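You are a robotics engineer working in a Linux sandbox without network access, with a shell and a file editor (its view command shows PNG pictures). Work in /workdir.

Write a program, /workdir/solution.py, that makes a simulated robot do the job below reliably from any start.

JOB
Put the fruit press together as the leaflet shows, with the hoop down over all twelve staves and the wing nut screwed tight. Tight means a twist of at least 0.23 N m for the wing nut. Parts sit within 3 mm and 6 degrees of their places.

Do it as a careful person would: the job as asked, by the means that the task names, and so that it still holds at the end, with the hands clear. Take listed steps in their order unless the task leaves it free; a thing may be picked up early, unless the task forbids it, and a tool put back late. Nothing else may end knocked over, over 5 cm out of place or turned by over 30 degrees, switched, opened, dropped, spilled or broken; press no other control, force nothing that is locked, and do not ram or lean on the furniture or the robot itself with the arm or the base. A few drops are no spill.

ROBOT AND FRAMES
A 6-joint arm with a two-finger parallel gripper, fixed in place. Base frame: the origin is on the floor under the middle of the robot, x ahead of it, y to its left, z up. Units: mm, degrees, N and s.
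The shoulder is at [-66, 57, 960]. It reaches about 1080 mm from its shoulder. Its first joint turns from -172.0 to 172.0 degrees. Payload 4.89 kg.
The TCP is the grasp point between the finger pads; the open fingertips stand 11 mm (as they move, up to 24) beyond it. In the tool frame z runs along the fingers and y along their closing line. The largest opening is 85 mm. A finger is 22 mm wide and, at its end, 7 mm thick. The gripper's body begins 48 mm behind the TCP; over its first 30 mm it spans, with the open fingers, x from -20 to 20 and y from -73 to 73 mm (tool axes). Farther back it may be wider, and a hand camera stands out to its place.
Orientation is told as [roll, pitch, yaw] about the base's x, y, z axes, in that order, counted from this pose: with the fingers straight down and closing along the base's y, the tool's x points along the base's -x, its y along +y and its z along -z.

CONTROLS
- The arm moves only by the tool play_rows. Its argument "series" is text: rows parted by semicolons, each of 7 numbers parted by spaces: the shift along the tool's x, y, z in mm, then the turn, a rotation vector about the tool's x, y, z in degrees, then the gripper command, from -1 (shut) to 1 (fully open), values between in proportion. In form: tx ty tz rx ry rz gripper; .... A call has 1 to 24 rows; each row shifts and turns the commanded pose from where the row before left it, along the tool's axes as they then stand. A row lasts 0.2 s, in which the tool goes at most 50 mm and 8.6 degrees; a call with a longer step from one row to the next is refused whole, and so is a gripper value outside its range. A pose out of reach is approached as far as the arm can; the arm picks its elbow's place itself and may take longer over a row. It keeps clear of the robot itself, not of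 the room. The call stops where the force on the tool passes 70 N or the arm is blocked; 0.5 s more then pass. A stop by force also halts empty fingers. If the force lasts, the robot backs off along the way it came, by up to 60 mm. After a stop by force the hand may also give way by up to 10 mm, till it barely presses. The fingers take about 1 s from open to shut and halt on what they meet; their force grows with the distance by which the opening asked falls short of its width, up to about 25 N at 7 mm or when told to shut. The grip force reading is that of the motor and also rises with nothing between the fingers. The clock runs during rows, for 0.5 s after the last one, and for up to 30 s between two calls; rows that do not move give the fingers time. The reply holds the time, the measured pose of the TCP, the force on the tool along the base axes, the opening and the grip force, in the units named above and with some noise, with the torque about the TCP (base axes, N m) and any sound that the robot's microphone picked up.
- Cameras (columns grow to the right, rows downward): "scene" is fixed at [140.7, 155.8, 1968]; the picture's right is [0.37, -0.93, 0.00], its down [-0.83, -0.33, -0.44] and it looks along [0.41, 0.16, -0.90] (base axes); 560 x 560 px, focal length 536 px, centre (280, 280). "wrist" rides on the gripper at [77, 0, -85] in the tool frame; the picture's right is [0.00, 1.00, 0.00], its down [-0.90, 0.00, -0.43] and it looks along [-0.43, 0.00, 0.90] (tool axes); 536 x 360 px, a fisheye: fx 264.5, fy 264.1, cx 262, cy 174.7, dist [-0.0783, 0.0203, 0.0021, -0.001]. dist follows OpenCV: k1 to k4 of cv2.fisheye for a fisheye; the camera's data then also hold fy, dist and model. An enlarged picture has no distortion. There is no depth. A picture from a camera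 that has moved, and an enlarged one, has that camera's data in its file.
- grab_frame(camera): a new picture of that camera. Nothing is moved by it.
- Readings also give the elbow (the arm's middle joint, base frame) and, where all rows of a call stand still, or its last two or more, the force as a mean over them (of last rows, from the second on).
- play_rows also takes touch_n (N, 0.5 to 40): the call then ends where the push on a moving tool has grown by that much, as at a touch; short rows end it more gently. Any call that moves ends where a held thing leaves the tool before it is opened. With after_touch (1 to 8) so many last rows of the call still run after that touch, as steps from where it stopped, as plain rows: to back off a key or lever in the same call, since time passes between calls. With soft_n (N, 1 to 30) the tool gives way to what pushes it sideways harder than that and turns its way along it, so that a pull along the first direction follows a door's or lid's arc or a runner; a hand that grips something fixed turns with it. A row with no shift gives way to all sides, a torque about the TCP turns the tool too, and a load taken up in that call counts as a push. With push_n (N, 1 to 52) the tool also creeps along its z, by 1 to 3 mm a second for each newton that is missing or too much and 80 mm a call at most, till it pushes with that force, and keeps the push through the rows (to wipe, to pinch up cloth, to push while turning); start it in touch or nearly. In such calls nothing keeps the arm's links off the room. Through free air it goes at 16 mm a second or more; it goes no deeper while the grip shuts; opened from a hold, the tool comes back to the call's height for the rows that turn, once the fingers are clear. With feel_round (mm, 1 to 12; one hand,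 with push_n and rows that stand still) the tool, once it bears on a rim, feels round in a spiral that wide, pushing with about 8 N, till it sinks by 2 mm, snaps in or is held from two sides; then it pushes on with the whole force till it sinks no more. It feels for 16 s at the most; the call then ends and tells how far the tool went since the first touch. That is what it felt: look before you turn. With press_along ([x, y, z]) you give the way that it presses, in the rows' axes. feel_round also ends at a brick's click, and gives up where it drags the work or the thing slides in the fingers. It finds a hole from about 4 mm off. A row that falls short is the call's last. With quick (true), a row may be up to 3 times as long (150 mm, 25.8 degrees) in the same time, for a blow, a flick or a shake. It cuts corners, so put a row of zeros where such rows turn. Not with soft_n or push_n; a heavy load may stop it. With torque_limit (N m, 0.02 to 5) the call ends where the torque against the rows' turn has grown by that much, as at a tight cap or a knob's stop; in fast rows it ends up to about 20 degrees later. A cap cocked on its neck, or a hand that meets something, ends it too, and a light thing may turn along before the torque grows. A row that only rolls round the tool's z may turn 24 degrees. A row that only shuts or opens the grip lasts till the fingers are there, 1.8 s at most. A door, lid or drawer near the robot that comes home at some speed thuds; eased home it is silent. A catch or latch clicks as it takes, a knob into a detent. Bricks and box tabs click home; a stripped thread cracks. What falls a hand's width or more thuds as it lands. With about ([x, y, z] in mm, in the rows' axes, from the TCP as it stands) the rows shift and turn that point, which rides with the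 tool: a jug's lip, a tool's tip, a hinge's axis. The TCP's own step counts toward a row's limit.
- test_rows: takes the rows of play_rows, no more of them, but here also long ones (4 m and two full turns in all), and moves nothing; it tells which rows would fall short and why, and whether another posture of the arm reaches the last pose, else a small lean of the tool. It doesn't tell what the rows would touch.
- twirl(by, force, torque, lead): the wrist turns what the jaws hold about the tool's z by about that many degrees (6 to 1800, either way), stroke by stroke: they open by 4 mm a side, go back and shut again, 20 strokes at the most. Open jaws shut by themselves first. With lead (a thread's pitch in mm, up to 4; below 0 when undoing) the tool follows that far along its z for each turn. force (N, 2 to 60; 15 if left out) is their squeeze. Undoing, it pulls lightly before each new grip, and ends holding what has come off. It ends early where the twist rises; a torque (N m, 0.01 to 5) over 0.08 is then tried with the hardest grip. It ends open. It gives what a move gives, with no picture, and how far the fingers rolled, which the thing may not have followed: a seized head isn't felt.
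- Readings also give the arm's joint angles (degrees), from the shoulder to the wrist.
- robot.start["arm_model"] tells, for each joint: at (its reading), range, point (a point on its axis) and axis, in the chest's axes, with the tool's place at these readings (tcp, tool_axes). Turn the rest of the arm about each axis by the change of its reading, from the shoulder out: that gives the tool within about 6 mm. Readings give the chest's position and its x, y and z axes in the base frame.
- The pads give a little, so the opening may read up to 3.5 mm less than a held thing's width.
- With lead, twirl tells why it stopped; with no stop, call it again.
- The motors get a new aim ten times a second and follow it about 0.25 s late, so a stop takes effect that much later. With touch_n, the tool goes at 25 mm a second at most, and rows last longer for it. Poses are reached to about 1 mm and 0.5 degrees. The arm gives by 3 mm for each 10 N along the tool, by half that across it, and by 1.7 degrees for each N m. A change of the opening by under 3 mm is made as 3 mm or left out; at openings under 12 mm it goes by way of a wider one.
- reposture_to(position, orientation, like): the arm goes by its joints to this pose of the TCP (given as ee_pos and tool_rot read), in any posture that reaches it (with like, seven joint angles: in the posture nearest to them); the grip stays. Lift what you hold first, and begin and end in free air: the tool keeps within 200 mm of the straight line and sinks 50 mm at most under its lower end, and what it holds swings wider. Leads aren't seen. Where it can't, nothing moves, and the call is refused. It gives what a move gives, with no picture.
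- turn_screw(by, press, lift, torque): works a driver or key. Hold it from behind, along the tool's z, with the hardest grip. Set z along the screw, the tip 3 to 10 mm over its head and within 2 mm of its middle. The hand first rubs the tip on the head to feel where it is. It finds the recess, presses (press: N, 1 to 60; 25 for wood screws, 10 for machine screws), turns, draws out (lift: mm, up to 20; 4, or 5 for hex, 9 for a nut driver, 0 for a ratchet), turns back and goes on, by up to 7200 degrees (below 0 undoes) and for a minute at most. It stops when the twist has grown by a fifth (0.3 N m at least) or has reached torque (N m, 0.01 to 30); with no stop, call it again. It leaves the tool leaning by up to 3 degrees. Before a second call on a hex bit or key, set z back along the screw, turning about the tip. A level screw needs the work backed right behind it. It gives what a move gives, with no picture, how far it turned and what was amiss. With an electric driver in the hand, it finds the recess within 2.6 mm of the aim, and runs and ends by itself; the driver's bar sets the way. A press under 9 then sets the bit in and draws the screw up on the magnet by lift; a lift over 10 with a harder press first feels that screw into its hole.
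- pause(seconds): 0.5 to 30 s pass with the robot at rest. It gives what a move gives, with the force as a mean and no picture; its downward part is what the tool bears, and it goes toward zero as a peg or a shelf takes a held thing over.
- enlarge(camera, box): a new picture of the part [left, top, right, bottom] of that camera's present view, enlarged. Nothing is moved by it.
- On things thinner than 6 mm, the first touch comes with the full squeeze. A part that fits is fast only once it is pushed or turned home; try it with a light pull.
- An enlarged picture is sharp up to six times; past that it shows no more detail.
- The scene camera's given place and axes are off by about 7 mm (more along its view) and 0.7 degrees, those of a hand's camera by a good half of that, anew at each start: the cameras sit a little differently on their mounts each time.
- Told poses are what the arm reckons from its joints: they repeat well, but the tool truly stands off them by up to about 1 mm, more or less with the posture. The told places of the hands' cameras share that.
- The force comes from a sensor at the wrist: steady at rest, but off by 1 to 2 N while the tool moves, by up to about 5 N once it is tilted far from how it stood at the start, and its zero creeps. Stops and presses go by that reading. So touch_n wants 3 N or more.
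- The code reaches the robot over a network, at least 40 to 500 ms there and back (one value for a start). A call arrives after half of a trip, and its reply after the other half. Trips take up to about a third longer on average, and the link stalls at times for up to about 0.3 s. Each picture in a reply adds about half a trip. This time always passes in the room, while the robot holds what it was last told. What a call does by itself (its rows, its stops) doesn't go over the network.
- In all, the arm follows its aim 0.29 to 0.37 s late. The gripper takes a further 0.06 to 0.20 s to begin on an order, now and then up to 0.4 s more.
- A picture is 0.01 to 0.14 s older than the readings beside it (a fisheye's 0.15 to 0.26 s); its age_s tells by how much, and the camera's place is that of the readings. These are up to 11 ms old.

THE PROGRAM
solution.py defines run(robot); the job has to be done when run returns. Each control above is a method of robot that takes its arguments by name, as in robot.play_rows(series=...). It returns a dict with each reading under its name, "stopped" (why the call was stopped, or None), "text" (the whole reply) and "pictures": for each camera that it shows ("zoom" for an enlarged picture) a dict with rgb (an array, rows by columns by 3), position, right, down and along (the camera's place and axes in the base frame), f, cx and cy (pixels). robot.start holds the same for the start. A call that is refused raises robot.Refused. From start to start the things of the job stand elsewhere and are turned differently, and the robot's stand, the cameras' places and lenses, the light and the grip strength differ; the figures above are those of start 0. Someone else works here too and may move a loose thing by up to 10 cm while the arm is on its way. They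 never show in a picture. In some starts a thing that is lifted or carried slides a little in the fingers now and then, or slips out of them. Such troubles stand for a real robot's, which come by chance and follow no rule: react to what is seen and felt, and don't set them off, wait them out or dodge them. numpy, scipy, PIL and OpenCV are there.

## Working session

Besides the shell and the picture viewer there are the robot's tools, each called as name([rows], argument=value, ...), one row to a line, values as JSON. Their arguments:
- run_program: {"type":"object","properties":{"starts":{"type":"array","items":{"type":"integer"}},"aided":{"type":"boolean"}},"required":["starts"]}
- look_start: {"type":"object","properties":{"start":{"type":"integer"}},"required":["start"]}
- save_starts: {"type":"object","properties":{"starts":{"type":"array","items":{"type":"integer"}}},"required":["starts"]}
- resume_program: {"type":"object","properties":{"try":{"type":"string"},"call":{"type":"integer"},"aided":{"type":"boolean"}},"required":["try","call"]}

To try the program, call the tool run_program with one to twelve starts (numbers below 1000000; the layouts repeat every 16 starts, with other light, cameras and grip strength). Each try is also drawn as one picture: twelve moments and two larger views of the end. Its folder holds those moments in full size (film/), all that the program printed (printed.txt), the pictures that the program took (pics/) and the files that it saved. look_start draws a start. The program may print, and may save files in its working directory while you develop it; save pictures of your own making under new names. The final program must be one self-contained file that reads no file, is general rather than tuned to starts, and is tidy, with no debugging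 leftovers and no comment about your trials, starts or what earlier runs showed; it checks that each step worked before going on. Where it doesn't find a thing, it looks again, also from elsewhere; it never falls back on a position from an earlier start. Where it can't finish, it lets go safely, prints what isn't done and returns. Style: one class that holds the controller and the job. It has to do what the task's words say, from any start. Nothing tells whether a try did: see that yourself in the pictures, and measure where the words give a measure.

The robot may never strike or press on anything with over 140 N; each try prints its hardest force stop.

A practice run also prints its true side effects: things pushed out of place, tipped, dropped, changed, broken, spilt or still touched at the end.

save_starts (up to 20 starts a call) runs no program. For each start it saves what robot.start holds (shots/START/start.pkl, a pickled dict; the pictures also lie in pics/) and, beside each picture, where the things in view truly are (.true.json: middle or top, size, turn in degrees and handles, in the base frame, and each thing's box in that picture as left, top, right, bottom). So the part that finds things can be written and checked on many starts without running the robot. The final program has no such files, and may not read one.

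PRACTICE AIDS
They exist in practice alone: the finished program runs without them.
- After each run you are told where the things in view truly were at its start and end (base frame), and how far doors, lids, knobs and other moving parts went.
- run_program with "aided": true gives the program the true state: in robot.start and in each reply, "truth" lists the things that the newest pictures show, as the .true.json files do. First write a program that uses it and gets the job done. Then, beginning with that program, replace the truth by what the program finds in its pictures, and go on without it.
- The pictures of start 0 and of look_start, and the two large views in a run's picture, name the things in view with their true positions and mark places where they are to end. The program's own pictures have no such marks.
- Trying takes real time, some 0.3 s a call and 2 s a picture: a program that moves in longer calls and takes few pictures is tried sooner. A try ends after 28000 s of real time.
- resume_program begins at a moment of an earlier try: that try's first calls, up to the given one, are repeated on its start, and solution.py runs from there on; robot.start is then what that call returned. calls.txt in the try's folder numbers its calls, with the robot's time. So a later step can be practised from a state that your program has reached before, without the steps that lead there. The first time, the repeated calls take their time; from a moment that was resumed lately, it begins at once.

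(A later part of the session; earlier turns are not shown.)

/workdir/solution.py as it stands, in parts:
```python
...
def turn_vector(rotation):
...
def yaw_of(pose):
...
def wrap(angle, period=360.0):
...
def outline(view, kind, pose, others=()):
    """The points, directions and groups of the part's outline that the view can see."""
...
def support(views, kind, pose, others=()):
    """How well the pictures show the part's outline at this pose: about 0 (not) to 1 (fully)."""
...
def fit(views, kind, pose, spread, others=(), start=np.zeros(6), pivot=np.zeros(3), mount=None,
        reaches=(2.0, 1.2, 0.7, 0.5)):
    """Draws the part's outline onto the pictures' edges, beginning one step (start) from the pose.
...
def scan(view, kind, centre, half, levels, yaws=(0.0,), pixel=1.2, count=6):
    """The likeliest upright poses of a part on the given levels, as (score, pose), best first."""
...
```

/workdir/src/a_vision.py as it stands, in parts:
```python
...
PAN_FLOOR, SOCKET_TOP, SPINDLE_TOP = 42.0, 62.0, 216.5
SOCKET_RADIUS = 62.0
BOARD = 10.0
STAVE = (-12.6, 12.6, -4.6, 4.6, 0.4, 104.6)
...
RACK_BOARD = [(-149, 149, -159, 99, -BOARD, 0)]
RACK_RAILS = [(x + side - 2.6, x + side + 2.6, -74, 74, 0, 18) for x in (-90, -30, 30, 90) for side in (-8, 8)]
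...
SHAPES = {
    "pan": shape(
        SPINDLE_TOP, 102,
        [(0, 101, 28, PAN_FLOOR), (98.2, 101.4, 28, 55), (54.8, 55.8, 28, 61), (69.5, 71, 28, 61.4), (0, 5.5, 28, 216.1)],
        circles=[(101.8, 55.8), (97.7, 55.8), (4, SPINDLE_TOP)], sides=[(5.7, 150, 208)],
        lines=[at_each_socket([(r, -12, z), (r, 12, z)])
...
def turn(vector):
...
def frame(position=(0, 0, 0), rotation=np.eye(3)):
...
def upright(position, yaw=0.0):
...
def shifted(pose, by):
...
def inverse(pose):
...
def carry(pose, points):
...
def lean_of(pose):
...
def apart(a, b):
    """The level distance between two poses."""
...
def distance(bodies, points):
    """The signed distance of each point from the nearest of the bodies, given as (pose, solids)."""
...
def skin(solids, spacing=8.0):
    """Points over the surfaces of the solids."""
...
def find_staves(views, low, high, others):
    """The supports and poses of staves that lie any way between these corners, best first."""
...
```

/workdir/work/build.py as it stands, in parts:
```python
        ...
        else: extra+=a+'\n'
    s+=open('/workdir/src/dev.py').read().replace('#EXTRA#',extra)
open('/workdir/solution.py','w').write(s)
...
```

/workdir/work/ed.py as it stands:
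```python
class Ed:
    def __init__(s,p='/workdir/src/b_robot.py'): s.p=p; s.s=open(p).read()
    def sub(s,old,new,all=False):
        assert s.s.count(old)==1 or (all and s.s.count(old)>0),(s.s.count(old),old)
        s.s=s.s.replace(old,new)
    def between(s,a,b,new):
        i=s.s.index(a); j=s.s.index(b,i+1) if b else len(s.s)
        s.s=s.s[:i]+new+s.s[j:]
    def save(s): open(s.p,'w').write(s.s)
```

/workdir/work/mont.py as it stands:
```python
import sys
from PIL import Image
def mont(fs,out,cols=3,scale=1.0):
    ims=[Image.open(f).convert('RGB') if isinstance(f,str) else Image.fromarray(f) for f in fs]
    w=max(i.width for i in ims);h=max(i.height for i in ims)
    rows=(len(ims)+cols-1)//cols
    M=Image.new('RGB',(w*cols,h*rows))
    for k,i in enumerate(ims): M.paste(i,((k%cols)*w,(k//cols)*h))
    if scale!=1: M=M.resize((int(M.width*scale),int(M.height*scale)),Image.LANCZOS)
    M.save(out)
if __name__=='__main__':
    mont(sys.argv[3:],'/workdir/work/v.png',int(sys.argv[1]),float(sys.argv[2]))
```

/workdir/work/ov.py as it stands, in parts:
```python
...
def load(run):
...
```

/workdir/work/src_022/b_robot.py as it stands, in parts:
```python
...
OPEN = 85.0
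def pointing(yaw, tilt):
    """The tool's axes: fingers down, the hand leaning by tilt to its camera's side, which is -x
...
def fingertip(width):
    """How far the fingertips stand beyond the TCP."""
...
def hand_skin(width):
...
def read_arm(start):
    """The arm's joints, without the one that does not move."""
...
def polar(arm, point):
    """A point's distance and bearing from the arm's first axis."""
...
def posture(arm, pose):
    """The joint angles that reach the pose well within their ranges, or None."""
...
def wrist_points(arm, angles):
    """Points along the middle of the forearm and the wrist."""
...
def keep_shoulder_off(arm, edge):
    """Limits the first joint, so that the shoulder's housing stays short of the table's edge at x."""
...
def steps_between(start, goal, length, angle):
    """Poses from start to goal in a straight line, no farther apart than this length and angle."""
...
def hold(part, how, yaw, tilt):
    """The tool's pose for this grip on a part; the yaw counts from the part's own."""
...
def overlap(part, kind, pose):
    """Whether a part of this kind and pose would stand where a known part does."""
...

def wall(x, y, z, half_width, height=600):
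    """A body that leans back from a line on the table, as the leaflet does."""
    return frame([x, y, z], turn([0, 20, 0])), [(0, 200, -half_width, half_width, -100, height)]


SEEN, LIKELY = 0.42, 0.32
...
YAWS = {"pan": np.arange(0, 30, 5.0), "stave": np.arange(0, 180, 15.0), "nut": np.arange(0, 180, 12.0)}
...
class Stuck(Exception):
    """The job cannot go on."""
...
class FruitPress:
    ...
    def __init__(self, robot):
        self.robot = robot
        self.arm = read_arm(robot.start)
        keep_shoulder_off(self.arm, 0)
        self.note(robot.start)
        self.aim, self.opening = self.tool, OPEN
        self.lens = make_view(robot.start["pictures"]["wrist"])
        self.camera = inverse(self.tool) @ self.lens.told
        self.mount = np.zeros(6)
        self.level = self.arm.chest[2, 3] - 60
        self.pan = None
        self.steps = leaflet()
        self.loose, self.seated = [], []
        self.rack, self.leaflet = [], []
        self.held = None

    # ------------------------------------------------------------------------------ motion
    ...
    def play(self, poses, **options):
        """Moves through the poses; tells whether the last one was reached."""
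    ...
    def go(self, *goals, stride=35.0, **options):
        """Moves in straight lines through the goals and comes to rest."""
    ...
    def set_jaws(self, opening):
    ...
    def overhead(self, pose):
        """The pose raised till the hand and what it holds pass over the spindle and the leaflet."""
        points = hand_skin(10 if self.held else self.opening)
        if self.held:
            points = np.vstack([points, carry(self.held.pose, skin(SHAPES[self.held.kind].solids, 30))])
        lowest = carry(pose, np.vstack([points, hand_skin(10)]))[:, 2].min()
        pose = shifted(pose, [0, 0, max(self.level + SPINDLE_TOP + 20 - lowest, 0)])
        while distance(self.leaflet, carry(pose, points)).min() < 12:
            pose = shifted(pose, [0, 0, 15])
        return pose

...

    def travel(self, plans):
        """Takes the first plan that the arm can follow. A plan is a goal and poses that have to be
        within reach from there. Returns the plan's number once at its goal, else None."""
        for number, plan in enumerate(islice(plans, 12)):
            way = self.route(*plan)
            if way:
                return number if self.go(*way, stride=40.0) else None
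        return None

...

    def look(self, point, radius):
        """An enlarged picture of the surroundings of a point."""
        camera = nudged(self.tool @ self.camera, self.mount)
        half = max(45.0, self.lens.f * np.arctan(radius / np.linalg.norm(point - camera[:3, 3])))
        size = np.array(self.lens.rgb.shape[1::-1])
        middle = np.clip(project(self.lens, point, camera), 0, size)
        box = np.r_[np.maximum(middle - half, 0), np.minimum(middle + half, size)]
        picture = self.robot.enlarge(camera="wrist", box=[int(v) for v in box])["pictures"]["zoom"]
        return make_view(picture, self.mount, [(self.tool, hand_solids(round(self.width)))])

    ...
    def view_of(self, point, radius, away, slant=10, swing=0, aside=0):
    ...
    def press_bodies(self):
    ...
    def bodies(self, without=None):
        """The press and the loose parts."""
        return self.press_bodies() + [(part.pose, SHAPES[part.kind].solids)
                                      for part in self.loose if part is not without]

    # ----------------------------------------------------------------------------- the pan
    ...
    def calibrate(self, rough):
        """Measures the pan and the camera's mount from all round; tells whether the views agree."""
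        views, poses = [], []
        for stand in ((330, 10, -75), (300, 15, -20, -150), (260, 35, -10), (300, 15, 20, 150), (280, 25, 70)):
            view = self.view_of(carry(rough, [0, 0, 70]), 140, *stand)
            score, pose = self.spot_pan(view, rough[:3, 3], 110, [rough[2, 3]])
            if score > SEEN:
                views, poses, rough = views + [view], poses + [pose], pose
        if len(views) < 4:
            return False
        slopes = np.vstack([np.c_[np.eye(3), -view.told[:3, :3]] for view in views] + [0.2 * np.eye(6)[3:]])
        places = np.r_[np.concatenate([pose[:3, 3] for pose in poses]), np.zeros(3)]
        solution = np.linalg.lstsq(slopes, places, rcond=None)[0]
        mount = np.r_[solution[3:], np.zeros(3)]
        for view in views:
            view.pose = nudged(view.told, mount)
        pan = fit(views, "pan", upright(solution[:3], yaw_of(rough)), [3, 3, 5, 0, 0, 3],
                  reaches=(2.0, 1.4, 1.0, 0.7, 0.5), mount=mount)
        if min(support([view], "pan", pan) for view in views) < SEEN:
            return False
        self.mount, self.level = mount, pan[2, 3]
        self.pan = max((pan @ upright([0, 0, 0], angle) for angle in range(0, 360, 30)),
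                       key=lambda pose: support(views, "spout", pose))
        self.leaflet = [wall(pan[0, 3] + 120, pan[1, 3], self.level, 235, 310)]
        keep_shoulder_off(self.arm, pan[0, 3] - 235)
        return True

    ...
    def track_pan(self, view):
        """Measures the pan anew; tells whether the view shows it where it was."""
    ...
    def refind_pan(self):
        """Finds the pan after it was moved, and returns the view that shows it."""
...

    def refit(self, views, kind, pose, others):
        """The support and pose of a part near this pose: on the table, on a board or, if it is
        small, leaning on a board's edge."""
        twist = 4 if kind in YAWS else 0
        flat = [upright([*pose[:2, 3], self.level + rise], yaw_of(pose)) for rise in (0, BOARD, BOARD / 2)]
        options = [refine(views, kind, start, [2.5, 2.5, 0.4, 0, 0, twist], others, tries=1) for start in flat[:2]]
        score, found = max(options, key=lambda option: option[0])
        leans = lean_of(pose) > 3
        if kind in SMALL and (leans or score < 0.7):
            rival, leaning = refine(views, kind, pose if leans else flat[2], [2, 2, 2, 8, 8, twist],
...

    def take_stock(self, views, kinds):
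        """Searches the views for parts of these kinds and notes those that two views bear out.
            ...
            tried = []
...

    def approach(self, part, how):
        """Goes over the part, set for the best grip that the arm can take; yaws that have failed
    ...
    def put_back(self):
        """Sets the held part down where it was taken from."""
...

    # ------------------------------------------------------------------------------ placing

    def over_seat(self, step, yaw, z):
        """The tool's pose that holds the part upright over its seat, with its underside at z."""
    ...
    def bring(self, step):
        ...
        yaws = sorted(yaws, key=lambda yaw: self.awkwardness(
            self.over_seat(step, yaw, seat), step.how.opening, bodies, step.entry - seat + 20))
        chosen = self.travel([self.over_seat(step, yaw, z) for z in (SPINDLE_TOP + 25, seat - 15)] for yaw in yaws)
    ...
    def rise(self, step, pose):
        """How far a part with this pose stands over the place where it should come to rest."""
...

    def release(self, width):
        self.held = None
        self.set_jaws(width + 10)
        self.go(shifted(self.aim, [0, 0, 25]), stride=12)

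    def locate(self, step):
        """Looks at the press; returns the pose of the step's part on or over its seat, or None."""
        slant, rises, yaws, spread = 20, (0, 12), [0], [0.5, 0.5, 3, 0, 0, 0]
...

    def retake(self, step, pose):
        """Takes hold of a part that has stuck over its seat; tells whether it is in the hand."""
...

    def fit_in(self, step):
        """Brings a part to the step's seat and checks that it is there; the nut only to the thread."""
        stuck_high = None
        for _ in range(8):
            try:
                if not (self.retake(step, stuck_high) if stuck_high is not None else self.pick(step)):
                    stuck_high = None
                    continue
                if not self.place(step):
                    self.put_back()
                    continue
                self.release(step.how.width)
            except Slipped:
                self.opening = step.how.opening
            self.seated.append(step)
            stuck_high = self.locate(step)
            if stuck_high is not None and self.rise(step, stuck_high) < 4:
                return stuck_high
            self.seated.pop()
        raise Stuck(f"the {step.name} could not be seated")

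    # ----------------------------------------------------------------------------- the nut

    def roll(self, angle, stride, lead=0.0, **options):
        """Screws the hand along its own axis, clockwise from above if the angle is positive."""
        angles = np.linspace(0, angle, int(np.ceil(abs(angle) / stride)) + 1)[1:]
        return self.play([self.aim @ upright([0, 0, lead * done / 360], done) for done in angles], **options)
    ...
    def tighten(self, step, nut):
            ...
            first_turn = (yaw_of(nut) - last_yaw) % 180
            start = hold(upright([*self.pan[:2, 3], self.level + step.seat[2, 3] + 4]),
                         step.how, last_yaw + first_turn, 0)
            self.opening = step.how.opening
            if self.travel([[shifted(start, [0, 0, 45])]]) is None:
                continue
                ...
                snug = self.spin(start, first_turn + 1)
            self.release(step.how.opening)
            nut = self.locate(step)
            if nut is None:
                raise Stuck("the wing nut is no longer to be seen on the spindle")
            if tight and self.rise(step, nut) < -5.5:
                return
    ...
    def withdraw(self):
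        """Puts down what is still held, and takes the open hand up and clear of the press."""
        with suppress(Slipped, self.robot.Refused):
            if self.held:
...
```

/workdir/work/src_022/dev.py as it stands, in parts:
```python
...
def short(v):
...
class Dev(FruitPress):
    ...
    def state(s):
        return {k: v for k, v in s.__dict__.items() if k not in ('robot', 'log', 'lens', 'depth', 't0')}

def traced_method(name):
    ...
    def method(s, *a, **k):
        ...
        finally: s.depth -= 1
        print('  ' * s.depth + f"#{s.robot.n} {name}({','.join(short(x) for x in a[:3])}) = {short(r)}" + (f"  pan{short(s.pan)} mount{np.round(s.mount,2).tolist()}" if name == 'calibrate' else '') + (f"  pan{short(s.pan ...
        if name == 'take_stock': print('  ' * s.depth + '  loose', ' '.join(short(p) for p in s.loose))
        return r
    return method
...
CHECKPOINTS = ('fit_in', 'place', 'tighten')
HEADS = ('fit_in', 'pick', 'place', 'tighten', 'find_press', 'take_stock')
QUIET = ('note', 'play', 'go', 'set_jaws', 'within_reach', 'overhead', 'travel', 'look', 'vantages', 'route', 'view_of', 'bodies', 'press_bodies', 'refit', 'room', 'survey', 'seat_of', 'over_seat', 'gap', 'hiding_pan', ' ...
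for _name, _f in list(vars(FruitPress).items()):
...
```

View /workdir/start0/pics/000_scene.png

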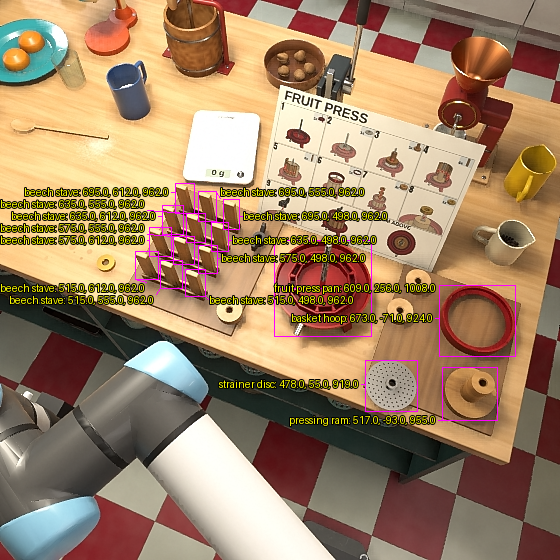

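```bash
cd /workdir && grep -h -B3 "left the" runs/0*/printed.txt | cut -c1-200 | grep -v "^--" | head -60; for f in runs/0*/printed.txt; do if grep -q "left the" $f; then echo $f $(grep -B40 "left the" $f | grep "> fit_in" | tail -1); fi; done; cat work/ov.py
```

```text
  #346 pick(block 1) = True
  #346 t693 real302 > place(block 1)
    #346 seat_yaw(block 1) = 210
      #347 play_rows stopped=stopped in row 4: the held thing left the tool; the commanded pose is now the measured one {}
  #137 locate(stave 1) = <403.4,184.0,953.1 y-2.2 l2.1> s0.75 rel<-0.1,0.2,11.5 y-0.0 l2.1>
    #139 approach stave<403.4,184.0,953.1 y-2.2 l2.1>s1.00 (0, 25) room 9.6 <393.3,184.5,1109.7 y-2.2 l27.3> q[ 12.9 -31.2 127.5 122.8  96.7  13.4]
      #141 t270 play{'touch_n': 5} n4 ok=True <393.4,184.7,1060.1 y-2.2 l27.2> err[-0.7  0.1  0.4][ 0.2  0.1 -0.1] F[-0.1 -1.1  0.6] M[0.12 0.04 0.11] w28.1
      TEXT ['stopped in row 5: the held thing left the tool; the commanded pose is now the measured one']
      #143 play_rows stopped=stopped in row 5: the held thing left the tool; the commanded pose is now the measured one {'mean force': [-0.36, -1.06, -0.64]}
  #174 locate(stave 1) = <403.3,183.9,953.1 y-2.2 l2.2> s0.79 rel<-0.1,0.0,11.7 y0.0 l2.2>
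    #176 approach stave<403.3,183.9,953.1 y-2.2 l2.2>s1.00 (0, 25) room 10.1 <393.9,184.3,1109.7 y-2.2 l27.0> q[ 12.9 -31.  127.3 122.5  96.9  13.5]
      #178 t333 play{'touch_n': 5} n4 ok=True <394.0,184.3,1060.0 y-2.2 l27.0> err[0.1 0.1 0.4][-0.2 -0.2  0.1] F[ 0.  -1.   0.7] M[0.13 0.03 0.12] w28.1
      TEXT ['stopped in row 4: the held thing left the tool; the commanded pose is now the measured one']
      #180 play_rows stopped=stopped in row 4: the held thing left the tool; the commanded pose is now the measured one {}
    #64 find(ram) = [ram<525.7,-101.7,908.8 y-0.0 l0.0>s0.62,view18]
    #66 approach ram<525.7,-101.7,908.8 y-0.0 l0.0>s0.62 (345, 30) room 72.4 <518.3,-99.8,1048.5 y-15.0 l29.9> q[-33.8 -17.2 130.6 142.   80.9 -16.5]
    refit ram <525.7,-101.7,908.8 y-0.0 l0.0> -> <525.9,-101.5,908.5 y-0.0 l0.0> s0.67 near 0.69 view19
      TEXT ['stopped in row 5: the held thing left the tool; the commanded pose is now the measured one']
      #71 play_rows stopped=stopped in row 5: the held thing left the tool; the commanded pose is now the measured one {'mean force': [-1.23, -0.89, -0.09]}
    #209 grasp(stave<412.9,712.7,909.0 y90.0 l0.0>s0.43,ns,0) = True w9.9
  #209 pick(stave 6) = True
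  #209 t414 real614 > place(stave 6)
      TEXT ['heard: thud', 'stopped in row 22: the held thing left the tool; the commanded pose is now the measured one']
      #211 play_rows stopped=stopped in row 22: the held thing left the tool; the commanded pose is now the measured one {'heard': 'thud'}
    #135 grasp(stave<364.0,555.3,908.7 y89.9 l0.0>s0.55,ns,0) = True w10.0
  #135 pick(stave 3) = True
  #135 t292 real431 > place(stave 3)
      TEXT ['heard: thud', 'stopped in row 14: the held thing left the tool; the commanded pose is now the measured one']
      #137 play_rows stopped=stopped in row 14: the held thing left the tool; the commanded pose is now the measured one {'heard': 'thud'}
    #51 grasp(strainer<296.8,10.5,908.5 y-0.0 l0.0>s0.53,ns,210) = True w23.8
  #51 pick(strainer disc) = True
  #51 t103 real273 > place(strainer disc)
      TEXT ['heard: thud', 'stopped in row 7: the held thing left the tool; the commanded pose is now the measured one']
      #53 play_rows stopped=stopped in row 7: the held thing left the tool; the commanded pose is now the measured one {'heard': 'thud'}
runs/012_start0/printed.txt #338 t678 real288 > fit_in(block 1)
runs/020_start101/printed.txt
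runs/022_start113/printed.txt #61 t129 real346 > fit_in(ram)
runs/022_start114/printed.txt #199 t398 real602 > fit_in(stave 6)
runs/023_start10/printed.txt #125 t273 real415 > fit_in(stave 3)
runs/023_start13/printed.txt #39 t50 real242 > fit_in(strainer disc)
import sys,pickle,time,glob; sys.path.insert(0,'/workdir/work')
from mont import mont
exec(open('/workdir/src/a_vision.py').read()+open('/workdir/src/b_robot.py').read())
np.set_printoptions(suppress=True,precision=1,linewidth=200)
def sp(v):
    return f"<{v[0,3]:.1f},{v[1,3]:.1f},{v[2,3]:.1f} y{yaw_of(v):.1f} l{lean_of(v):.1f}>"
def overlay(v,items,scale=2,others=()):
    im=cv2.resize(v.rgb,None,fx=scale,fy=scale,interpolation=cv2.INTER_CUBIC).copy()
    for kind,pose in items:
        pts,d,g=outline(v,kind,pose,others)
        if not len(pts): continue
        px=project(v,carry(pose,pts))
        for (x,y),gg in zip(px,g):
            cv2.circle(im,(int(round((x+.5)*scale-.5)),int(round((y+.5)*scale-.5))),1,[(0,255,0),(0,255,255),(255,0,255),(0,0,255)][gg%4],-1)
    return im
def load(run):
    d=sorted(glob.glob(f'/workdir/runs/{run}') or glob.glob(f'/workdir/runs/{run}*'))[-1]
    return pickle.load(open(d+'/log.pkl','rb'))
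def view(l,mount=None):
    t=l['told']
    return make_view(dict(rgb=cv2.imdecode(l['png'],1),position=t[:3,3],right=t[:3,0],down=t[:3,1],along=t[:3,2],f=l['f'],cx=l['centre'][0],cy=l['centre'][1]),l['mount'] if mount is None else np.array(mount,float),[(l['tool'],hand_solids(round(l['width'])))])
```

```bash
cd /workdir/work && cp -r ../src src_023b && cat > e30.py <<'EOF'
from ed import Ed
e=Ed()
e.between('def grip(width','def overlap(', '''def grips(width, opening, height, tilts, yaws=range(0, 360, 15), back=0.0, side=0.0):
    """Ways to hold a part, each with the tool's pose on it. They are given by the part's width,
    the opening on the way to it, the height of the fingers' lowest corner over its underside, the
    hand's tilts and yaws, and how far the fingertips stand from its axis, away from the camera
    and along the closing line."""
    found = []
    for yaw, tilt in product(yaws, tilts):
        rotation = pointing(0, tilt)
        tips = np.array([back, side, height + 11 * abs(np.sin(np.radians(tilt)))])
        pose = upright([0, 0, 0], yaw) @ frame(tips - fingertip(width) * rotation[:, 2], rotation)
        found.append(SimpleNamespace(width=width, opening=opening, pose=pose))
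    return found


def overturned(kind):
    """A part's pose on itself, upside down."""
    return frame([0, 0, SHAPES[kind].height], turn([180, 0, 0]))


def righting_grips():
    """Ways to hold a fallen stave near either end, by which it can be stood on its other end."""
    found = []
    for (width, depth, yaws), reach, height, tilt in product(
            ((26, 10, (90, 270)), (10, 26, (0, 180))), (9, 6), (50, 75), range(-75, 61, 15)):
        back = np.sign(tilt) * (reach - depth / 2 - 11 * np.cos(np.radians(tilt)))
        found += grips(width, width + 14, height, [tilt], yaws, back)
    found = [grip for grip in found if carry(grip.pose, hand_skin(grip.opening))[:, 2].min() > 22]
    return found + [SimpleNamespace(width=grip.width, opening=grip.opening, pose=overturned("stave") @ grip.pose)
                    for grip in found]


def step(name, kind, seat, entry, grips):
    """A step of the leaflet: the part's seat on the pan and the height at which it is threaded.
    The nut comes to rest on the thread, over its seat."""
    return SimpleNamespace(name=name, kind=kind, seat=seat, entry=entry, grips=grips,
                           rest=seat[2, 3] + 9.5 * (kind == "nut"))


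def leaflet():
    def on_spindle(name, kind, z, grips):
        return step(name, kind, upright([0, 0, z]), SPINDLE_TOP, grips)

    steps = [on_spindle("strainer disc", "strainer", PAN_FLOOR, grips(24, 44, 5.5, (40,), back=5)),
             on_spindle("ram", "ram", 45, grips(42, 62, 65, (30, 35), back=5))]
    for i in range(12):
        seat = upright([0, 0, 0], 90 + 30 * i) @ upright([SOCKET_RADIUS, 0, PAN_FLOOR], 90)
        steps.append(step(f"stave {i + 1}", "stave", seat, SOCKET_TOP, grips(10, 28, 80, (25,), (0, 180), back=5)))
    steps.append(step("hoop", "hoop", upright([0, 0, 134]), 147, grips(5, 20, 16.5, (0, 10), side=71.5)))
    for i, tilts in enumerate([(28, 35), (10, 25, 35), (10, 25, 35)]):
        steps.append(on_spindle(f"block {i + 1}", "block", 135 + 18 * i, grips(54, 70, 2, tilts, back=7)))
    steps.append(on_spindle("washer", "washer", 189, grips(40, 56, 1.5, (0, 10, 25))))
    steps.append(on_spindle("wing nut", "nut", 199, grips(28, 44, 4, (0, 8, 15, 25), (0, 28, 152, 180, 208, 332))))
    return steps


def loose_part(kind, pose, score=1.0, views=()):
    """A part that is not seated, with the views that show it and the grips that have failed on it."""
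    return SimpleNamespace(kind=kind, pose=pose, score=score, views=list(views), balked=[])


def middle_of(kind, pose):
    return carry(pose, [0, 0, SHAPES[kind].height / 2])


def heights_of(kind, pose):
    """The heights of points all over a part."""
    return carry(pose, skin(SHAPES[kind].solids, 12))[:, 2]


def fallen(part):
    return part.kind == "stave" and lean_of(part.pose) > 8


''')
e.sub('''RACK_RAILS, RACK_BOARD = (-30, 30, -14, 14, 0, 18), (-40, 40, -64, 64, -BOARD, 0)
''','')
e.save()
EOF
python e30.py && cat > t_grips.py <<'EOF'
from ov import *
import os
H=pickle.load(open('hunt.pkl','rb'))
G=righting_grips(); print(len(G))
def rack_pose(poses,level):
    x,y=(np.sort([p[a,3] for p in poses]) for a in (0,1))
    return upright([(x[1]+x[-2])/2,(y[1]+y[-2])/2,level+BOARD]),x,y
seen=[]
for (s,v),h in H.items():
    arm=read_arm(pickle.load(open(f'/workdir/shots/{s}/start.pkl','rb')))
    rack,x,y=rack_pose(h['rack'],h['level']); lf=[wall(x[-2]+60,y[1]-238,h['level'],202,310)]; keep_shoulder_off(arm,x[1]-112)
    for k,p in enumerate(h['good']):
        m=middle_of('stave',p)
        if any(ss==s and np.linalg.norm(m-mm)<4 for ss,mm in seen): continue
        seen.append((s,m))
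        if min(lean_of(p),180-lean_of(p))<8: print(s,v,'upright',m); continue
        z=heights_of('stave',p); floor=z.min()
        B=h['B']+[(q,SHAPES['stave'].solids) for j,q in enumerate(h['good']) if j!=k]+[(rack,RACK_RAILS+(RACK_BOARD if floor<h['level']+4 else []))]+lf
        B=[b for b in B if apart(b[0],p)<380]
        t=time.time(); res=[]
        for g in G:
            tool=p@g.pose
            if abs(tool[2,1])>0.57 or tool[2,2]>-0.5: continue
            hand=carry(tool,hand_skin(g.opening))
            if hand[:,2].min()<floor-1: continue
            a=posture(arm,tool)
            if a is None: continue
            r=min(distance(B,hand).min(),distance(B,wrist_points(arm,a)).min()-58)
            res.append((round(r,1),g.width,int(180-lean_of(tool))))
        res.sort(reverse=True)
        lift=min(distance(B,carry(shifted(p,[0,0,dz]),skin([STAVE]))).min() for dz in (5,15,25,35,50))
        print(s,v,'rack',carry(inverse(rack),m),'pan',int(np.linalg.norm(m[:2]-h['pan'][:2,3])),f'lean {lean_of(p):.0f} roll {np.degrees(np.arcsin(p[2,0])):.0f} lift {lift:.0f}',len(res),[tuple(map(float,r)) for r in res[:2]],f'{time.time()-t:.1f}s')
EOF
python t_grips.py
```

```text
304
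4 35 upright [ 550.5  352.5 1013. ]
4 42 rack [ 2.4 16.1  4.2] pan 317 lean 90 roll 1 lift 4 22 [(-2.1, 26.0, 14.0), (-2.2, 26.0, 14.0)] 0.2s
4 49 rack [-14.2 131.    0.3] pan 432 lean 83 roll -2 lift 4 23 [(3.2, 26.0, 8.0), (2.4, 26.0, 8.0)] 0.2s
4 49 rack [30.3 50.7 33.2] pan 353 lean 65 roll -65 lift 0 20 [(8.6, 10.0, 5.0), (8.6, 10.0, 5.0)] 0.2s
4 63 upright [561.  273.8 992.6]
4 63 upright [508.4 239.1 992.7]
4 63 rack [ 108.4 -248.4    3.7] pan 121 lean 90 roll -81 lift 13 36 [(3.3, 10.0, 31.0), (3.3, 10.0, 31.0)] 0.2s
13 69 rack [  1.8 -84.1  17.6] pan 210 lean 101 roll -10 lift 5 18 [(8.7, 26.0, 42.0), (8.6, 26.0, 42.0)] 0.2s
13 76 rack [ 33.  -39.8  41.5] pan 259 lean 63 roll -62 lift 0 42 [(33.3, 10.0, 18.0), (33.3, 10.0, 18.0)] 0.2s
13 76 rack [ -1.4 -87.2  17.2] pan 207 lean 102 roll -9 lift -4 18 [(12.4, 26.0, 42.0), (12.0, 26.0, 42.0)] 0.2s
13 83 rack [-56.5 -53.7   4.7] pan 242 lean 90 roll 3 lift 3 40 [(-0.1, 26.0, 30.0), (-0.1, 26.0, 30.0)] 0.2s
13 97 rack [-14.8 -92.5  15.3] pan 201 lean 99 roll -8 lift -2 18 [(-1.8, 26.0, 39.0), (-1.9, 26.0, 39.0)] 0.2s
13 97 rack [ -87.4 -133.4   10.2] pan 173 lean 96 roll -3 lift 4 18 [(12.2, 26.0, 21.0), (10.9, 26.0, 21.0)] 0.2s
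13 97 rack [ 31.4 -28.2  30.8] pan 270 lean 69 roll -69 lift 0 44 [(24.4, 10.0, 9.0), (24.4, 10.0, 9.0)] 0.2s
3 50 rack [89.  57.4 34.1] pan 370 lean 116 roll -64 lift 0 16 [(5.2, 10.0, 11.0), (3.1, 10.0, 11.0)] 0.2s
3 57 rack [-102.2 -190.9    2.2] pan 160 lean 90 roll -87 lift 17 36 [(23.6, 10.0, 15.0), (23.3, 10.0, 30.0)] 0.2s
3 71 rack [ -63.5 -140.     4.3] pan 180 lean 90 roll -2 lift 6 20 [(8.0, 26.0, 44.0), (6.2, 26.0, 44.0)] 0.2s
3 81 rack [ 66.8 -91.6   4.4] pan 220 lean 89 roll -2 lift 1 32 [(-2.2, 26.0, 31.0), (-2.2, 26.0, 16.0)] 0.2s
3 81 rack [183.  -71.    0.8] pan 290 lean 83 roll 1 lift 4 23 [(-9.5, 26.0, 8.0), (-9.5, 26.0, 8.0)] 0.2s
7 30 upright [375.6 562.6 961. ]
7 37 rack [  -8.9 -113.6    4.6] pan 211 lean 90 roll 1 lift 3 40 [(11.9, 26.0, 29.0), (11.3, 26.0, 14.0)] 0.2s
7 44 rack [ 129.1 -189.5   29. ] pan 170 lean 57 roll -57 lift -6 22 [(3.1, 10.0, 3.0), (0.7, 10.0, 3.0)] 0.2s
7 51 rack [ 140.4 -464.1    3.1] pan 183 lean 90 roll 8 lift -7 40 [(-7.5, 26.0, 31.0), (-7.5, 26.0, 31.0)] 0.1s
7 58 rack [  46.7 -359.6   95.2] pan 43 lean 158 roll -1 lift 2 92 [(0.2, 10.0, 48.0), (-0.0, 26.0, 7.0)] 0.6s
7 58 upright [431.9 118.2 988.4]
10 66 upright [337.5 243.3 992.5]
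10 66 rack [ -91.2 -201.6   -4.5] pan 129 lean 87 roll -4 lift 7 18 [(-1.6, 26.0, 33.0), (-1.8, 26.0, 33.0)] 0.2s
10 73 upright [543.3 612.6 959.7]
10 73 rack [ 67.8 112.1   9.1] pan 433 lean 99 roll -29 lift 1 24 [(3.0, 26.0, 29.0), (2.5, 26.0, 34.0)] 0.1s
10 80 rack [  60.6 -131.3   12.7] pan 199 lean 90 roll 89 lift 10 40 [(0.1, 10.0, 14.0), (0.1, 10.0, 14.0)] 0.2s
10 80 upright [544.1 499.4 959.1]
12 71 rack [  40.4 -154.3   27.2] pan 149 lean 115 roll 3 lift 1 38 [(12.9, 26.0, 5.0), (12.4, 26.0, 5.0)] 0.2s
12 71 upright [646.  497.2 961.6]
12 78 rack [  62.  -153.3    4.6] pan 157 lean 90 roll -6 lift 1 40 [(-3.0, 26.0, 31.0), (-3.0, 26.0, 31.0)] 0.2s
12 88 rack [ 64.3 -56.8  22.6] pan 249 lean 89 roll 3 lift 3 32 [(10.0, 26.0, 58.0), (9.6, 26.0, 43.0)] 0.2s
```

```bash
cd /workdir/work && cat > e31.py <<'EOF'
from ed import Ed
e=Ed()
e.between('def loose_part(','def overlap(', '''def loose_part(kind, pose, score=1.0, views=(), stray=False):
    """A part that is not seated, with the views that show it and the grips that have failed on it.
    A stray one may lie any way, and on top of other things."""
    return SimpleNamespace(kind=kind, pose=pose, score=score, views=list(views), stray=stray, balked=[])


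def middle_of(part):
    return carry(part.pose, [0, 0, SHAPES[part.kind].height / 2])


def surface(kind, pose):
    return carry(pose, skin(SHAPES[kind].solids, 12))


def fallen(part):
    return part.kind == "stave" and lean_of(part.pose) > 8


def hover(part, grip):
    """The tool's pose from which it comes down to the grip, square to the closing line."""
    goal = part.pose @ grip.pose
    way = np.array([0, 0, 1]) - goal[2, 1] * goal[:3, 1]
    depth = surface(part.kind, part.pose)[:, 2].max() - carry(goal, hand_skin(grip.width))[:, 2].min()
    return shifted(goal, way / way[2] * (depth + (90 if fallen(part) else 22)))


''')
e.sub('''found += grips(width, width + 14, height, [tilt], yaws, back)''','''found += grips(width, width + play, height, [tilt], yaws, back)''')
e.sub('''for (width, depth, yaws), reach, height, tilt in product(
            ((26, 10, (90, 270)), (10, 26, (0, 180))), (9, 6), (50, 75), range(-75, 61, 15)):''','''for (width, depth, yaws), (reach, play), height, tilt in product(
            ((26, 10, (90, 270)), (10, 26, (0, 180))), ((9, 14), (8, 7)), (50, 75), range(-75, 61, 15)):''')
e.sub('''        self.loose, self.seated = [], []
        self.rack, self.leaflet = [], []
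''','''        self.loose, self.seated = [], []
        self.vacant, self.spills, self.ghosts = [], [], []
        self.rails, self.board, self.leaflet = [], [], []
''')
e.sub('''carry(self.held.pose, skin(SHAPES[self.held.kind].solids, 30))''','''surface(self.held.kind, self.held.pose)''')
e.sub('''        """The press and the loose parts."""
        return self.press_bodies() + [(part.pose, SHAPES[part.kind].solids)
                                      for part in self.loose if part is not without]
''','''        """The press, the rack's rails and the loose parts."""
        return self.press_bodies() + self.rails + [(part.pose, SHAPES[part.kind].solids)
                                                   for part in self.loose if part is not without]
''')
e.between('    def take_stock(','    # ------------------------------------------------------------------------------ placing','''    def remeasure(self, part, view):
        """Measures a part anew with one more view; tells whether that bears it out."""
        views, others = part.views + [view], self.bodies(part)
        if part.stray:
            part.pose = fit(views, part.kind, part.pose, [2, 2, 2, 2, 2, 4 * (part.kind in YAWS)], others,
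                            pivot=np.array([0, 0, SHAPES[part.kind].height / 2]))
        else:
            part.pose = self.refit(views, part.kind, part.pose, others)[1]
        part.views = views
        return not self.refuted(part, [view])

    def refuted(self, part, views):
        """Whether the views should show the part, and do not."""
        others = self.bodies(part)
        shown = sum(len(outline(view, part.kind, part.pose, others)[0]) for view in views)
        return shown > 25 * len(views) and support(views, part.kind, part.pose, others) < LIKELY

    def forget(self, *parts):
        self.loose = [other for other in self.loose if all(other is not part for part in parts)]

    def missing(self, kind):
        """Whether fewer loose parts of this kind are known than are still needed."""
        return sum(part.kind == kind for part in self.loose) < sum(
            step.kind == kind for step in self.steps[len(self.seated):])

    def admit(self, parts, least):
        """Notes the best of these finds as far as they are missing. Where a find has proved false
        before, it takes more support."""
        for part in sorted(parts, key=lambda part: -part.score):
            doubt = sum(ghost.kind == part.kind and overlap(ghost, part) for ghost in self.ghosts)
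            if part.score > least + 0.12 * doubt and self.missing(part.kind) and not any(
                    overlap(other, part) for other in self.loose):
                self.loose.append(part)

    def take_stock(self, views, kinds):
        """Searches the views for parts of these kinds that stand on the table or on a board, and
        notes those that two views bear out. A single kind is searched for more keenly."""
        press, found, keen = self.press_bodies(), [], len(kinds) == 1
        for kind in kinds:
            guesses = [loose_part(kind, pose, score) for view in views for score, pose in scan(
                view, kind, view.spot, view.half, self.level + np.array([0, BOARD]), YAWS.get(kind, (0.0,)),
                count=24 if keen or kind == "stave" else 6)
                if score > (0.28 if keen else 0.38) and apart(pose, self.pan) > 100]
            tried = []
            for guess in sorted(guesses, key=lambda guess: -guess.score):
                showing = [view for view in views if len(outline(view, kind, guess.pose, press)[0]) > 15
                           and apart(frame(view.spot), guess.pose) < 1.2 * view.half]
                taken = any(part.score > 0.55 and overlap(part, guess) for part in found + self.loose)
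                if len(showing) > 1 and not taken and len(tried) < 40 and all(
                        apart(guess.pose, pose) > 5 for pose in tried):
                    tried.append(guess.pose)
                    guess.score, guess.pose = self.refit(showing, kind, guess.pose, press)
                    found.append(guess)
        self.admit(found, LIKELY)

    def survey(self, kinds, forward=0, swing=0):
        """Sweeps the table to both sides of the pan."""
        spots = [self.pan[:3, 3] + [forward - 20, side, 0] for side in np.arange(-440, 500, 155)]
        if self.tool[1, 3] > self.pan[1, 3]:
            spots.reverse()
        self.take_stock([self.view_of(spot, 240, 400, 5, swing) for spot in spots], kinds)

    def hunt(self, place):
        """Looks from all round at a place where parts may have been moved or have fallen."""
        spot = np.r_[place[:2], self.level + 20]
        views = [self.view_of(spot, 200, 380, *stand) for stand in ((30, -80), (30, 0), (0, 0), (30, 80))]
        if apart(self.pan, frame(spot)) < 200 and not self.track_pan(views[2]):
            self.refind_pan()
        self.forget(*(part for part in self.loose
                      if apart(part.pose, frame(spot)) < 170 and self.refuted(part, views)))
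        for kind in filter(self.missing, SHAPES):
            if kind == "stave":
                found = find_staves(views, spot - [230, 230, 24], spot + [230, 230, 180], self.bodies())
                self.admit([loose_part(kind, pose if pose[2, 2] > 0 else pose @ overturned(kind), score, views, True)
                            for score, pose in found], SEEN)
            else:
                self.take_stock(views, [kind])

    def search(self, kind):
        """Searches ever more widely for a kind of part, and yields after each stage."""
        for place in self.spills[::-1]:
            yield self.hunt(place)
        for forward, swing in ((0, 0), (110, 40), (-110, -40), (60, -60)):
            yield self.survey([kind], forward, swing)
            for side in (440, 220, 0, -220, -440) if forward == 0 else (330, 110, -110, -330):
                yield self.hunt(self.pan[:3, 3] + [forward, side, 0])

    def review(self, part):
        """Looks at a part and at its neighbours, and searches for those that have moved. Tells
        whether the part is where it was."""
        view = self.view_of(middle_of(part), 110 if part.kind == "stave" else 190, 330)
        gone = []
        for other in self.loose:
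            if other is part or (other.kind != "stave" and not other.stray
                                 and apart(other.pose, part.pose) < view.half):
                other.views = []
                if not self.remeasure(other, view):
                    gone.append(other)
        if apart(self.pan, part.pose) < view.half + 40 and not self.track_pan(view):
            self.refind_pan()
        self.forget(*gone)
        self.ghosts += gone
        for other in gone:
            if self.missing(other.kind):
                self.hunt(middle_of(other))
        return any(other is part for other in self.loose)

    def note_surroundings(self):
        """Notes the staves' rack, the leaflet behind it and the pan, and the table's edge before it."""
        staves = [part.pose for part in self.loose if part.kind == "stave"]
        staves = [pose for pose in staves if sum(apart(pose, other) < 66 for other in staves) > 2]
        if len(staves) > 8:
            x, y = (np.sort([pose[axis, 3] for pose in staves])[[1, -2]].mean() for axis in (0, 1))
            rack = frame([x, y, self.level + BOARD])
            self.rails, self.board = [(rack, RACK_RAILS)], [(rack, RACK_BOARD)]
            self.leaflet = [wall(x + 150, y - 295, self.level, 202, 310)]
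            keep_shoulder_off(self.arm, x - 202)

    # ------------------------------------------------------------------------------ picking

    def room(self, tool, opening, bodies, floor):
        """How far the hand and the wrist stay from the bodies; minus infinity if the arm does not
        reach the pose, or the fingers would go below the floor."""
        hand = carry(tool, hand_skin(opening))
        angles = posture(self.arm, tool) if hand[:, 2].min() > floor - 1 else None
        if angles is None:
            return -np.inf
        bodies = [body for body in bodies if apart(body[0], tool) < 380] + self.leaflet
        wrist, back = wrist_points(self.arm, angles), hand[hand_skin(opening)[:, 2] < -50]
        return min(distance(bodies, hand).min(), back[:, 2].min() - floor,
                   min(distance(bodies, wrist).min(), wrist[:, 2].min() - floor) - 58)

    def awkwardness(self, start, goal, opening, bodies, floor):
        """Small for a way down with room around it, on which the hand comes from the robot's side."""
        room = np.inf
        for pose in [goal, *steps_between(goal, start, 50, 8)]:
            room = room if room == -np.inf else min(room, self.room(pose, opening, bodies, floor))
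        return 1000 * (room < -1) + 3 * max(0, 18 - room) + 0.1 * (180 - lean_of(goal)) \\
            + 0.06 * abs(wrap(yaw_of(goal) - 0.7 * polar(self.arm, goal[:3, 3])[1]))

    def obstacles(self, part):
        """What the hand has to keep off when it takes this part, and the level on which that lies."""
        points = surface(part.kind, part.pose)
        floor = points[:, 2].min()
        behind = wall(max(self.leaflet[0][0][0, 3], points[:, 0].max() + 8), part.pose[1, 3], self.level, 2000)
        return self.bodies(part) + [behind] + self.board * int(floor < self.level + 4), floor

    def rate(self, part, grips):
        """The grips that the arm can take on the part and their costs, best first. Grips like
        those that have failed on it count as worse."""
        bodies, floor = self.obstacles(part)
        options = []
        for grip in grips:
            goal = part.pose @ grip.pose
            if abs(goal[2, 1]) < 0.57 and lean_of(goal) > 120:
                failures = sum(abs(goal[:3, 1] @ failed[:3, 1]) > 0.9 for failed in part.balked) \\
                    + sum(np.abs(goal - failed).max() < 8 and goal[:3, 2] @ failed[:3, 2] > 0.9
                          for failed in part.balked)
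                cost = self.awkwardness(hover(part, grip), goal, grip.opening, bodies, floor)
                options.append((cost + 50 * failures + 15 * (grip.opening - grip.width < 10), grip))
        return sorted((option for option in options if option[0] < np.inf), key=lambda option: option[0])

    def take(self, part, grips):
        """Goes over the part, measures it from there and grasps it; tells whether it is in the hand."""
        grips = [grip for _, grip in self.rate(part, grips)]
        self.opening = grips[0].opening if grips else OPEN
        chosen = self.travel([hover(part, grip), part.pose @ grip.pose] for grip in grips)
        if chosen is None:
            part.balked.append(self.tool)
            return False
        before, model = part.pose, SHAPES[part.kind]
        if not self.remeasure(part, self.look(middle_of(part), max(model.radius, model.height / 2) + 20)):
            self.forget(part)
            self.ghosts.append(part)
            self.hunt(middle_of(part))
            return False
        turned = np.linalg.norm(turn_vector(before[:3, :3].T @ part.pose[:3, :3]))
        return turned < 12 and self.grasp(part, grips[chosen])

    def grasp(self, part, grip):
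        """Comes down on the part, grips and lifts it; tells whether it is in the hand."""
        goal, start = part.pose @ grip.pose, hover(part, grip)
        self.opening = grip.opening
        self.go(start)
        if not self.go(goal, touch_n=5) and self.tool[2, 3] < goal[2, 3] + 4:
            self.go(shifted(self.aim, [0, 0, 2]))
        if self.tool[2, 3] < goal[2, 3] + 6.5:
            self.set_jaws(0)
            if abs(self.width - grip.width + 1) < 3.5:
                taken = inverse(self.tool) @ part.pose
                taken = taken if taken[2, 2] < 0 else taken @ overturned(part.kind)
                self.held = SimpleNamespace(kind=part.kind, pose=taken, taken=taken, width=self.width, grip=grip)
                self.forget(part)
                if part.kind != "stave":
                    self.vacant.append(part)
                if self.go(start, touch_n=12 if fallen(part) else 40):
                    return True
                self.held = None
                self.loose.append(part)
            self.set_jaws(grip.opening)
        part.balked.append(goal)
        self.go(start, stride=12)
        return False

    def set_down(self):
        """Stands the held part on a free, flat place from which it or a wider part has been taken.
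        Returns it as a loose part."""
        held, bodies, options = self.held, self.bodies(), []
        for spot, yaw in product(self.vacant, range(0, 360, 30)):
            place = upright(spot.pose[:3, 3], yaw)
            goal = place @ inverse(held.pose)
            unfit = spot.stray + lean_of(spot.pose) / 5 + (SHAPES[spot.kind].radius < SHAPES[held.kind].radius) \\
                + 3 * (distance(bodies, surface(held.kind, place)).min() < 10)
            options.append((500 * unfit + self.awkwardness(
                shifted(goal, [0, 0, 45]), goal, held.grip.opening, bodies, place[2, 3]), goal))
        goals = [goal for _, goal in sorted(options, key=lambda option: option[0])]
        chosen = self.travel([shifted(goal, [0, 0, 45]), goal] for goal in goals)
        if chosen is None:
            raise Stuck(f"the {held.kind} cannot be set down")
        self.go(shifted(goals[chosen], [0, 0, 6]), touch_n=5)
        self.play([shifted(goals[chosen], [0, 0, z]) for z in np.arange(5, -16, -1.5)], touch_n=4)
        pose = self.tool @ held.pose
        self.release()
        self.loose.append(loose_part(held.kind, upright(pose[:3, 3], yaw_of(pose))))
        return self.loose[-1]

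    def pick(self, step):
        """Takes up a loose part for this step. Stray ones come first, as they may be in the way;
        a fallen stave is stood up before."""
        search = self.search(step.kind)
        for _ in range(50):
            parts = [part for part in self.loose if part.kind == step.kind]
            if not parts:
                if next(search, "ended"):
                    raise Stuck(f"no {step.kind} was found")
                continue
            part = min(parts, key=lambda part: (len(part.balked) // 3, not part.stray, part.score < SEEN - 0.04,
                                                polar(self.arm, part.pose[:3, 3])[0]))
            if len(part.balked) > 8:
                break
            if fallen(part) and self.take(part, righting_grips()):
                part = self.set_down()
            if not fallen(part) and (part.stray or self.review(part)) and self.take(part, step.grips):
                return
        raise Stuck(f"the {step.name} could not be taken up")

''')
e.between('def overlap(','def wall(','''def overlap(part, other):
    """Whether two parts would be in the same place."""
    if part.stray or other.stray:
        return np.linalg.norm(middle_of(part) - middle_of(other)) < 12
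    return apart(part.pose, other.pose) < 0.6 * (SHAPES[part.kind].radius + SHAPES[other.kind].radius)


''')
e.sub('''            self.over_seat(step, yaw, seat), step.how.opening, bodies, step.entry - seat + 20))''','''            *(self.over_seat(step, yaw, z) for z in (step.entry + 20, seat)),
            self.held.grip.opening, bodies, self.level))''')
e.sub('''    def release(self, width):
        self.held = None
        self.set_jaws(width + 10)
''','''    def release(self):
        opening, self.held = self.held.grip.width + 10 if self.held else OPEN, None
        self.set_jaws(opening)
''')
e.sub('''        """Looks at the press; returns the pose of the step's part on or over its seat, or None."""''','''        """Looks at the press; returns the step's part if it is on or over its seat, else None."""''')
e.sub('''            if score > SEEN:
                return pose
        return None
''','''            if score > SEEN:
                return loose_part(step.kind, pose, score, [view], True)
        return None
''')
e.between('    def retake(','    # ----------------------------------------------------------------------------- the nut','''    def fit_in(self, step):
        """Brings a part to the step's seat and checks that it is there; the nut only to the thread.
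        Returns the part's pose."""
        for _ in range(10):
            try:
                self.pick(step)
                if not self.place(step):
                    self.set_down()
                    continue
                self.release()
            except Slipped:
                self.opening = OPEN
            place = self.tool[:3, 3]
            self.seated.append(step)
            part = self.locate(step)
            if part and self.rise(step, part.pose) < 4:
                return part.pose
            self.seated.pop()
            if part:
                self.loose.append(part)
            else:
                self.spills.append(place)
                self.hunt(place)
        raise Stuck(f"the {step.name} could not be seated")

''')
e.sub('''            start = hold(upright([*self.pan[:2, 3], self.level + step.seat[2, 3] + 4]),
                         step.how, last_yaw + first_turn, 0)
            self.opening = step.how.opening
''','''            grip = step.grips[0]
            start = upright([*self.pan[:2, 3], self.level + step.seat[2, 3] + 4], last_yaw + first_turn) @ grip.pose
            self.opening = grip.opening
''')
e.sub('''            self.release(step.how.opening)
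            nut = self.locate(step)
            if nut is None:
                raise Stuck("the wing nut is no longer to be seen on the spindle")
''','''            self.release(grip.opening + 10)
            seen = self.locate(step)
            if seen is None:
                raise Stuck("the wing nut is no longer to be seen on the spindle")
            nut = seen.pose
''')
e.sub('''    def release(self):
        opening, self.held = self.held.grip.width + 10 if self.held else OPEN, None
        self.set_jaws(opening)
''','''    def release(self, opening=None):
        opening, self.held = opening or self.held.grip.width + 10, None
        self.set_jaws(opening)
''')
e.sub("self.put_back()","self.set_down()")
e.sub("with suppress(Slipped, self.robot.Refused):","with suppress(Slipped, Stuck, self.robot.Refused):")
e.save()

d=Ed('/workdir/src/dev.py')
d.between('    def approach(','    def look(','''    def rate(s, part, grips):
        t = time.time(); r = super().rate(part, grips)
        if r:
            g = r[0][1]
            print('  ' * s.depth + f'#{s.robot.n} rate {short(part)} n{len(r)} cost {r[0][0]:.0f} w{g.width} o{g.opening} {short(part.pose @ g.pose)} room {s.room(part.pose @ g.pose, g.opening, *s.obstacles(part)):.1f} {time.time()-t:.1f}s')
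        else: print('  ' * s.depth + f'#{s.robot.n} rate {short(part)} NONE')
        return r
    def remeasure(s, part, view):
        before = part.pose; r = super().remeasure(part, view)
        if not r or part.stray or not hasattr(view, 'spot'): print('  ' * s.depth + f"remeasure {part.kind} {short(before)} -> {short(part.pose)} = {r} near {support([view], part.kind, part.pose, s.bodies(part)):.2f} view{view.n}")
        return r
    def admit(s, parts, least):
        n = len(s.loose); super().admit(parts, least)
        print('  ' * s.depth + '  admit', ' '.join(short(p) for p in s.loose[n:]), '| of', [round(p.score, 2) for p in sorted(parts, key=lambda p: -p.score)[:6]] if n else '')
    def forget(s, *parts):
        if parts and not s.held: print('  ' * s.depth + '  forget', ' '.join(short(p) for p in parts))
        super().forget(*parts)
''')
d.between('    def refit(','    def travel(','')
d.sub("        if name == 'take_stock': print('  ' * s.depth + '  loose', ' '.join(short(p) for p in s.loose))\n","")
d.sub("rel{short(inverse(s.pan @ a[0].seat) @ r)}","rel{short(inverse(s.pan @ a[0].seat) @ r.pose)}")
d.sub("'approach', 'rise'","'rate', 'remeasure', 'admit', 'forget', 'missing', 'refuted', 'search', 'take_stock', 'release', 'rise'")
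d.sub("HEADS = ('fit_in', 'pick', 'place', 'tighten', 'find_press', 'take_stock')","HEADS = ('fit_in', 'pick', 'place', 'tighten', 'hunt', 'set_down')")
d.sub("        return {k: v for k, v in s.__dict__.items() if k not in ('robot', 'log', 'lens', 'depth', 't0')}","""        st = {k: v for k, v in s.__dict__.items() if k not in ('robot', 'log', 'lens', 'depth', 't0', 'steps')}
        st['seated'] = [0] * len(s.seated)
        for k in ('loose', 'vacant', 'ghosts'): st[k] = [SimpleNamespace(**{**vars(p), 'views': []}) for p in st[k]]
        return st""")
d.save()
EOF
python e31.py && cd .. && python work/build.py && python -m pyflakes solution.py; grep -n "how\b" src/b_robot.py | grep -v '"""' ; awk 'length>120' solution.py
```

```text
123:    hand's tilts and yaws, and how far the fingertips stand from its axis, away from the camera
        [(0, 101, 28, PAN_FLOOR), (98.2, 101.4, 28, 55), (54.8, 55.8, 28, 61), (69.5, 71, 28, 61.4), (0, 5.5, 28, 216.1)],
python3.13: No module named pyflakes
```

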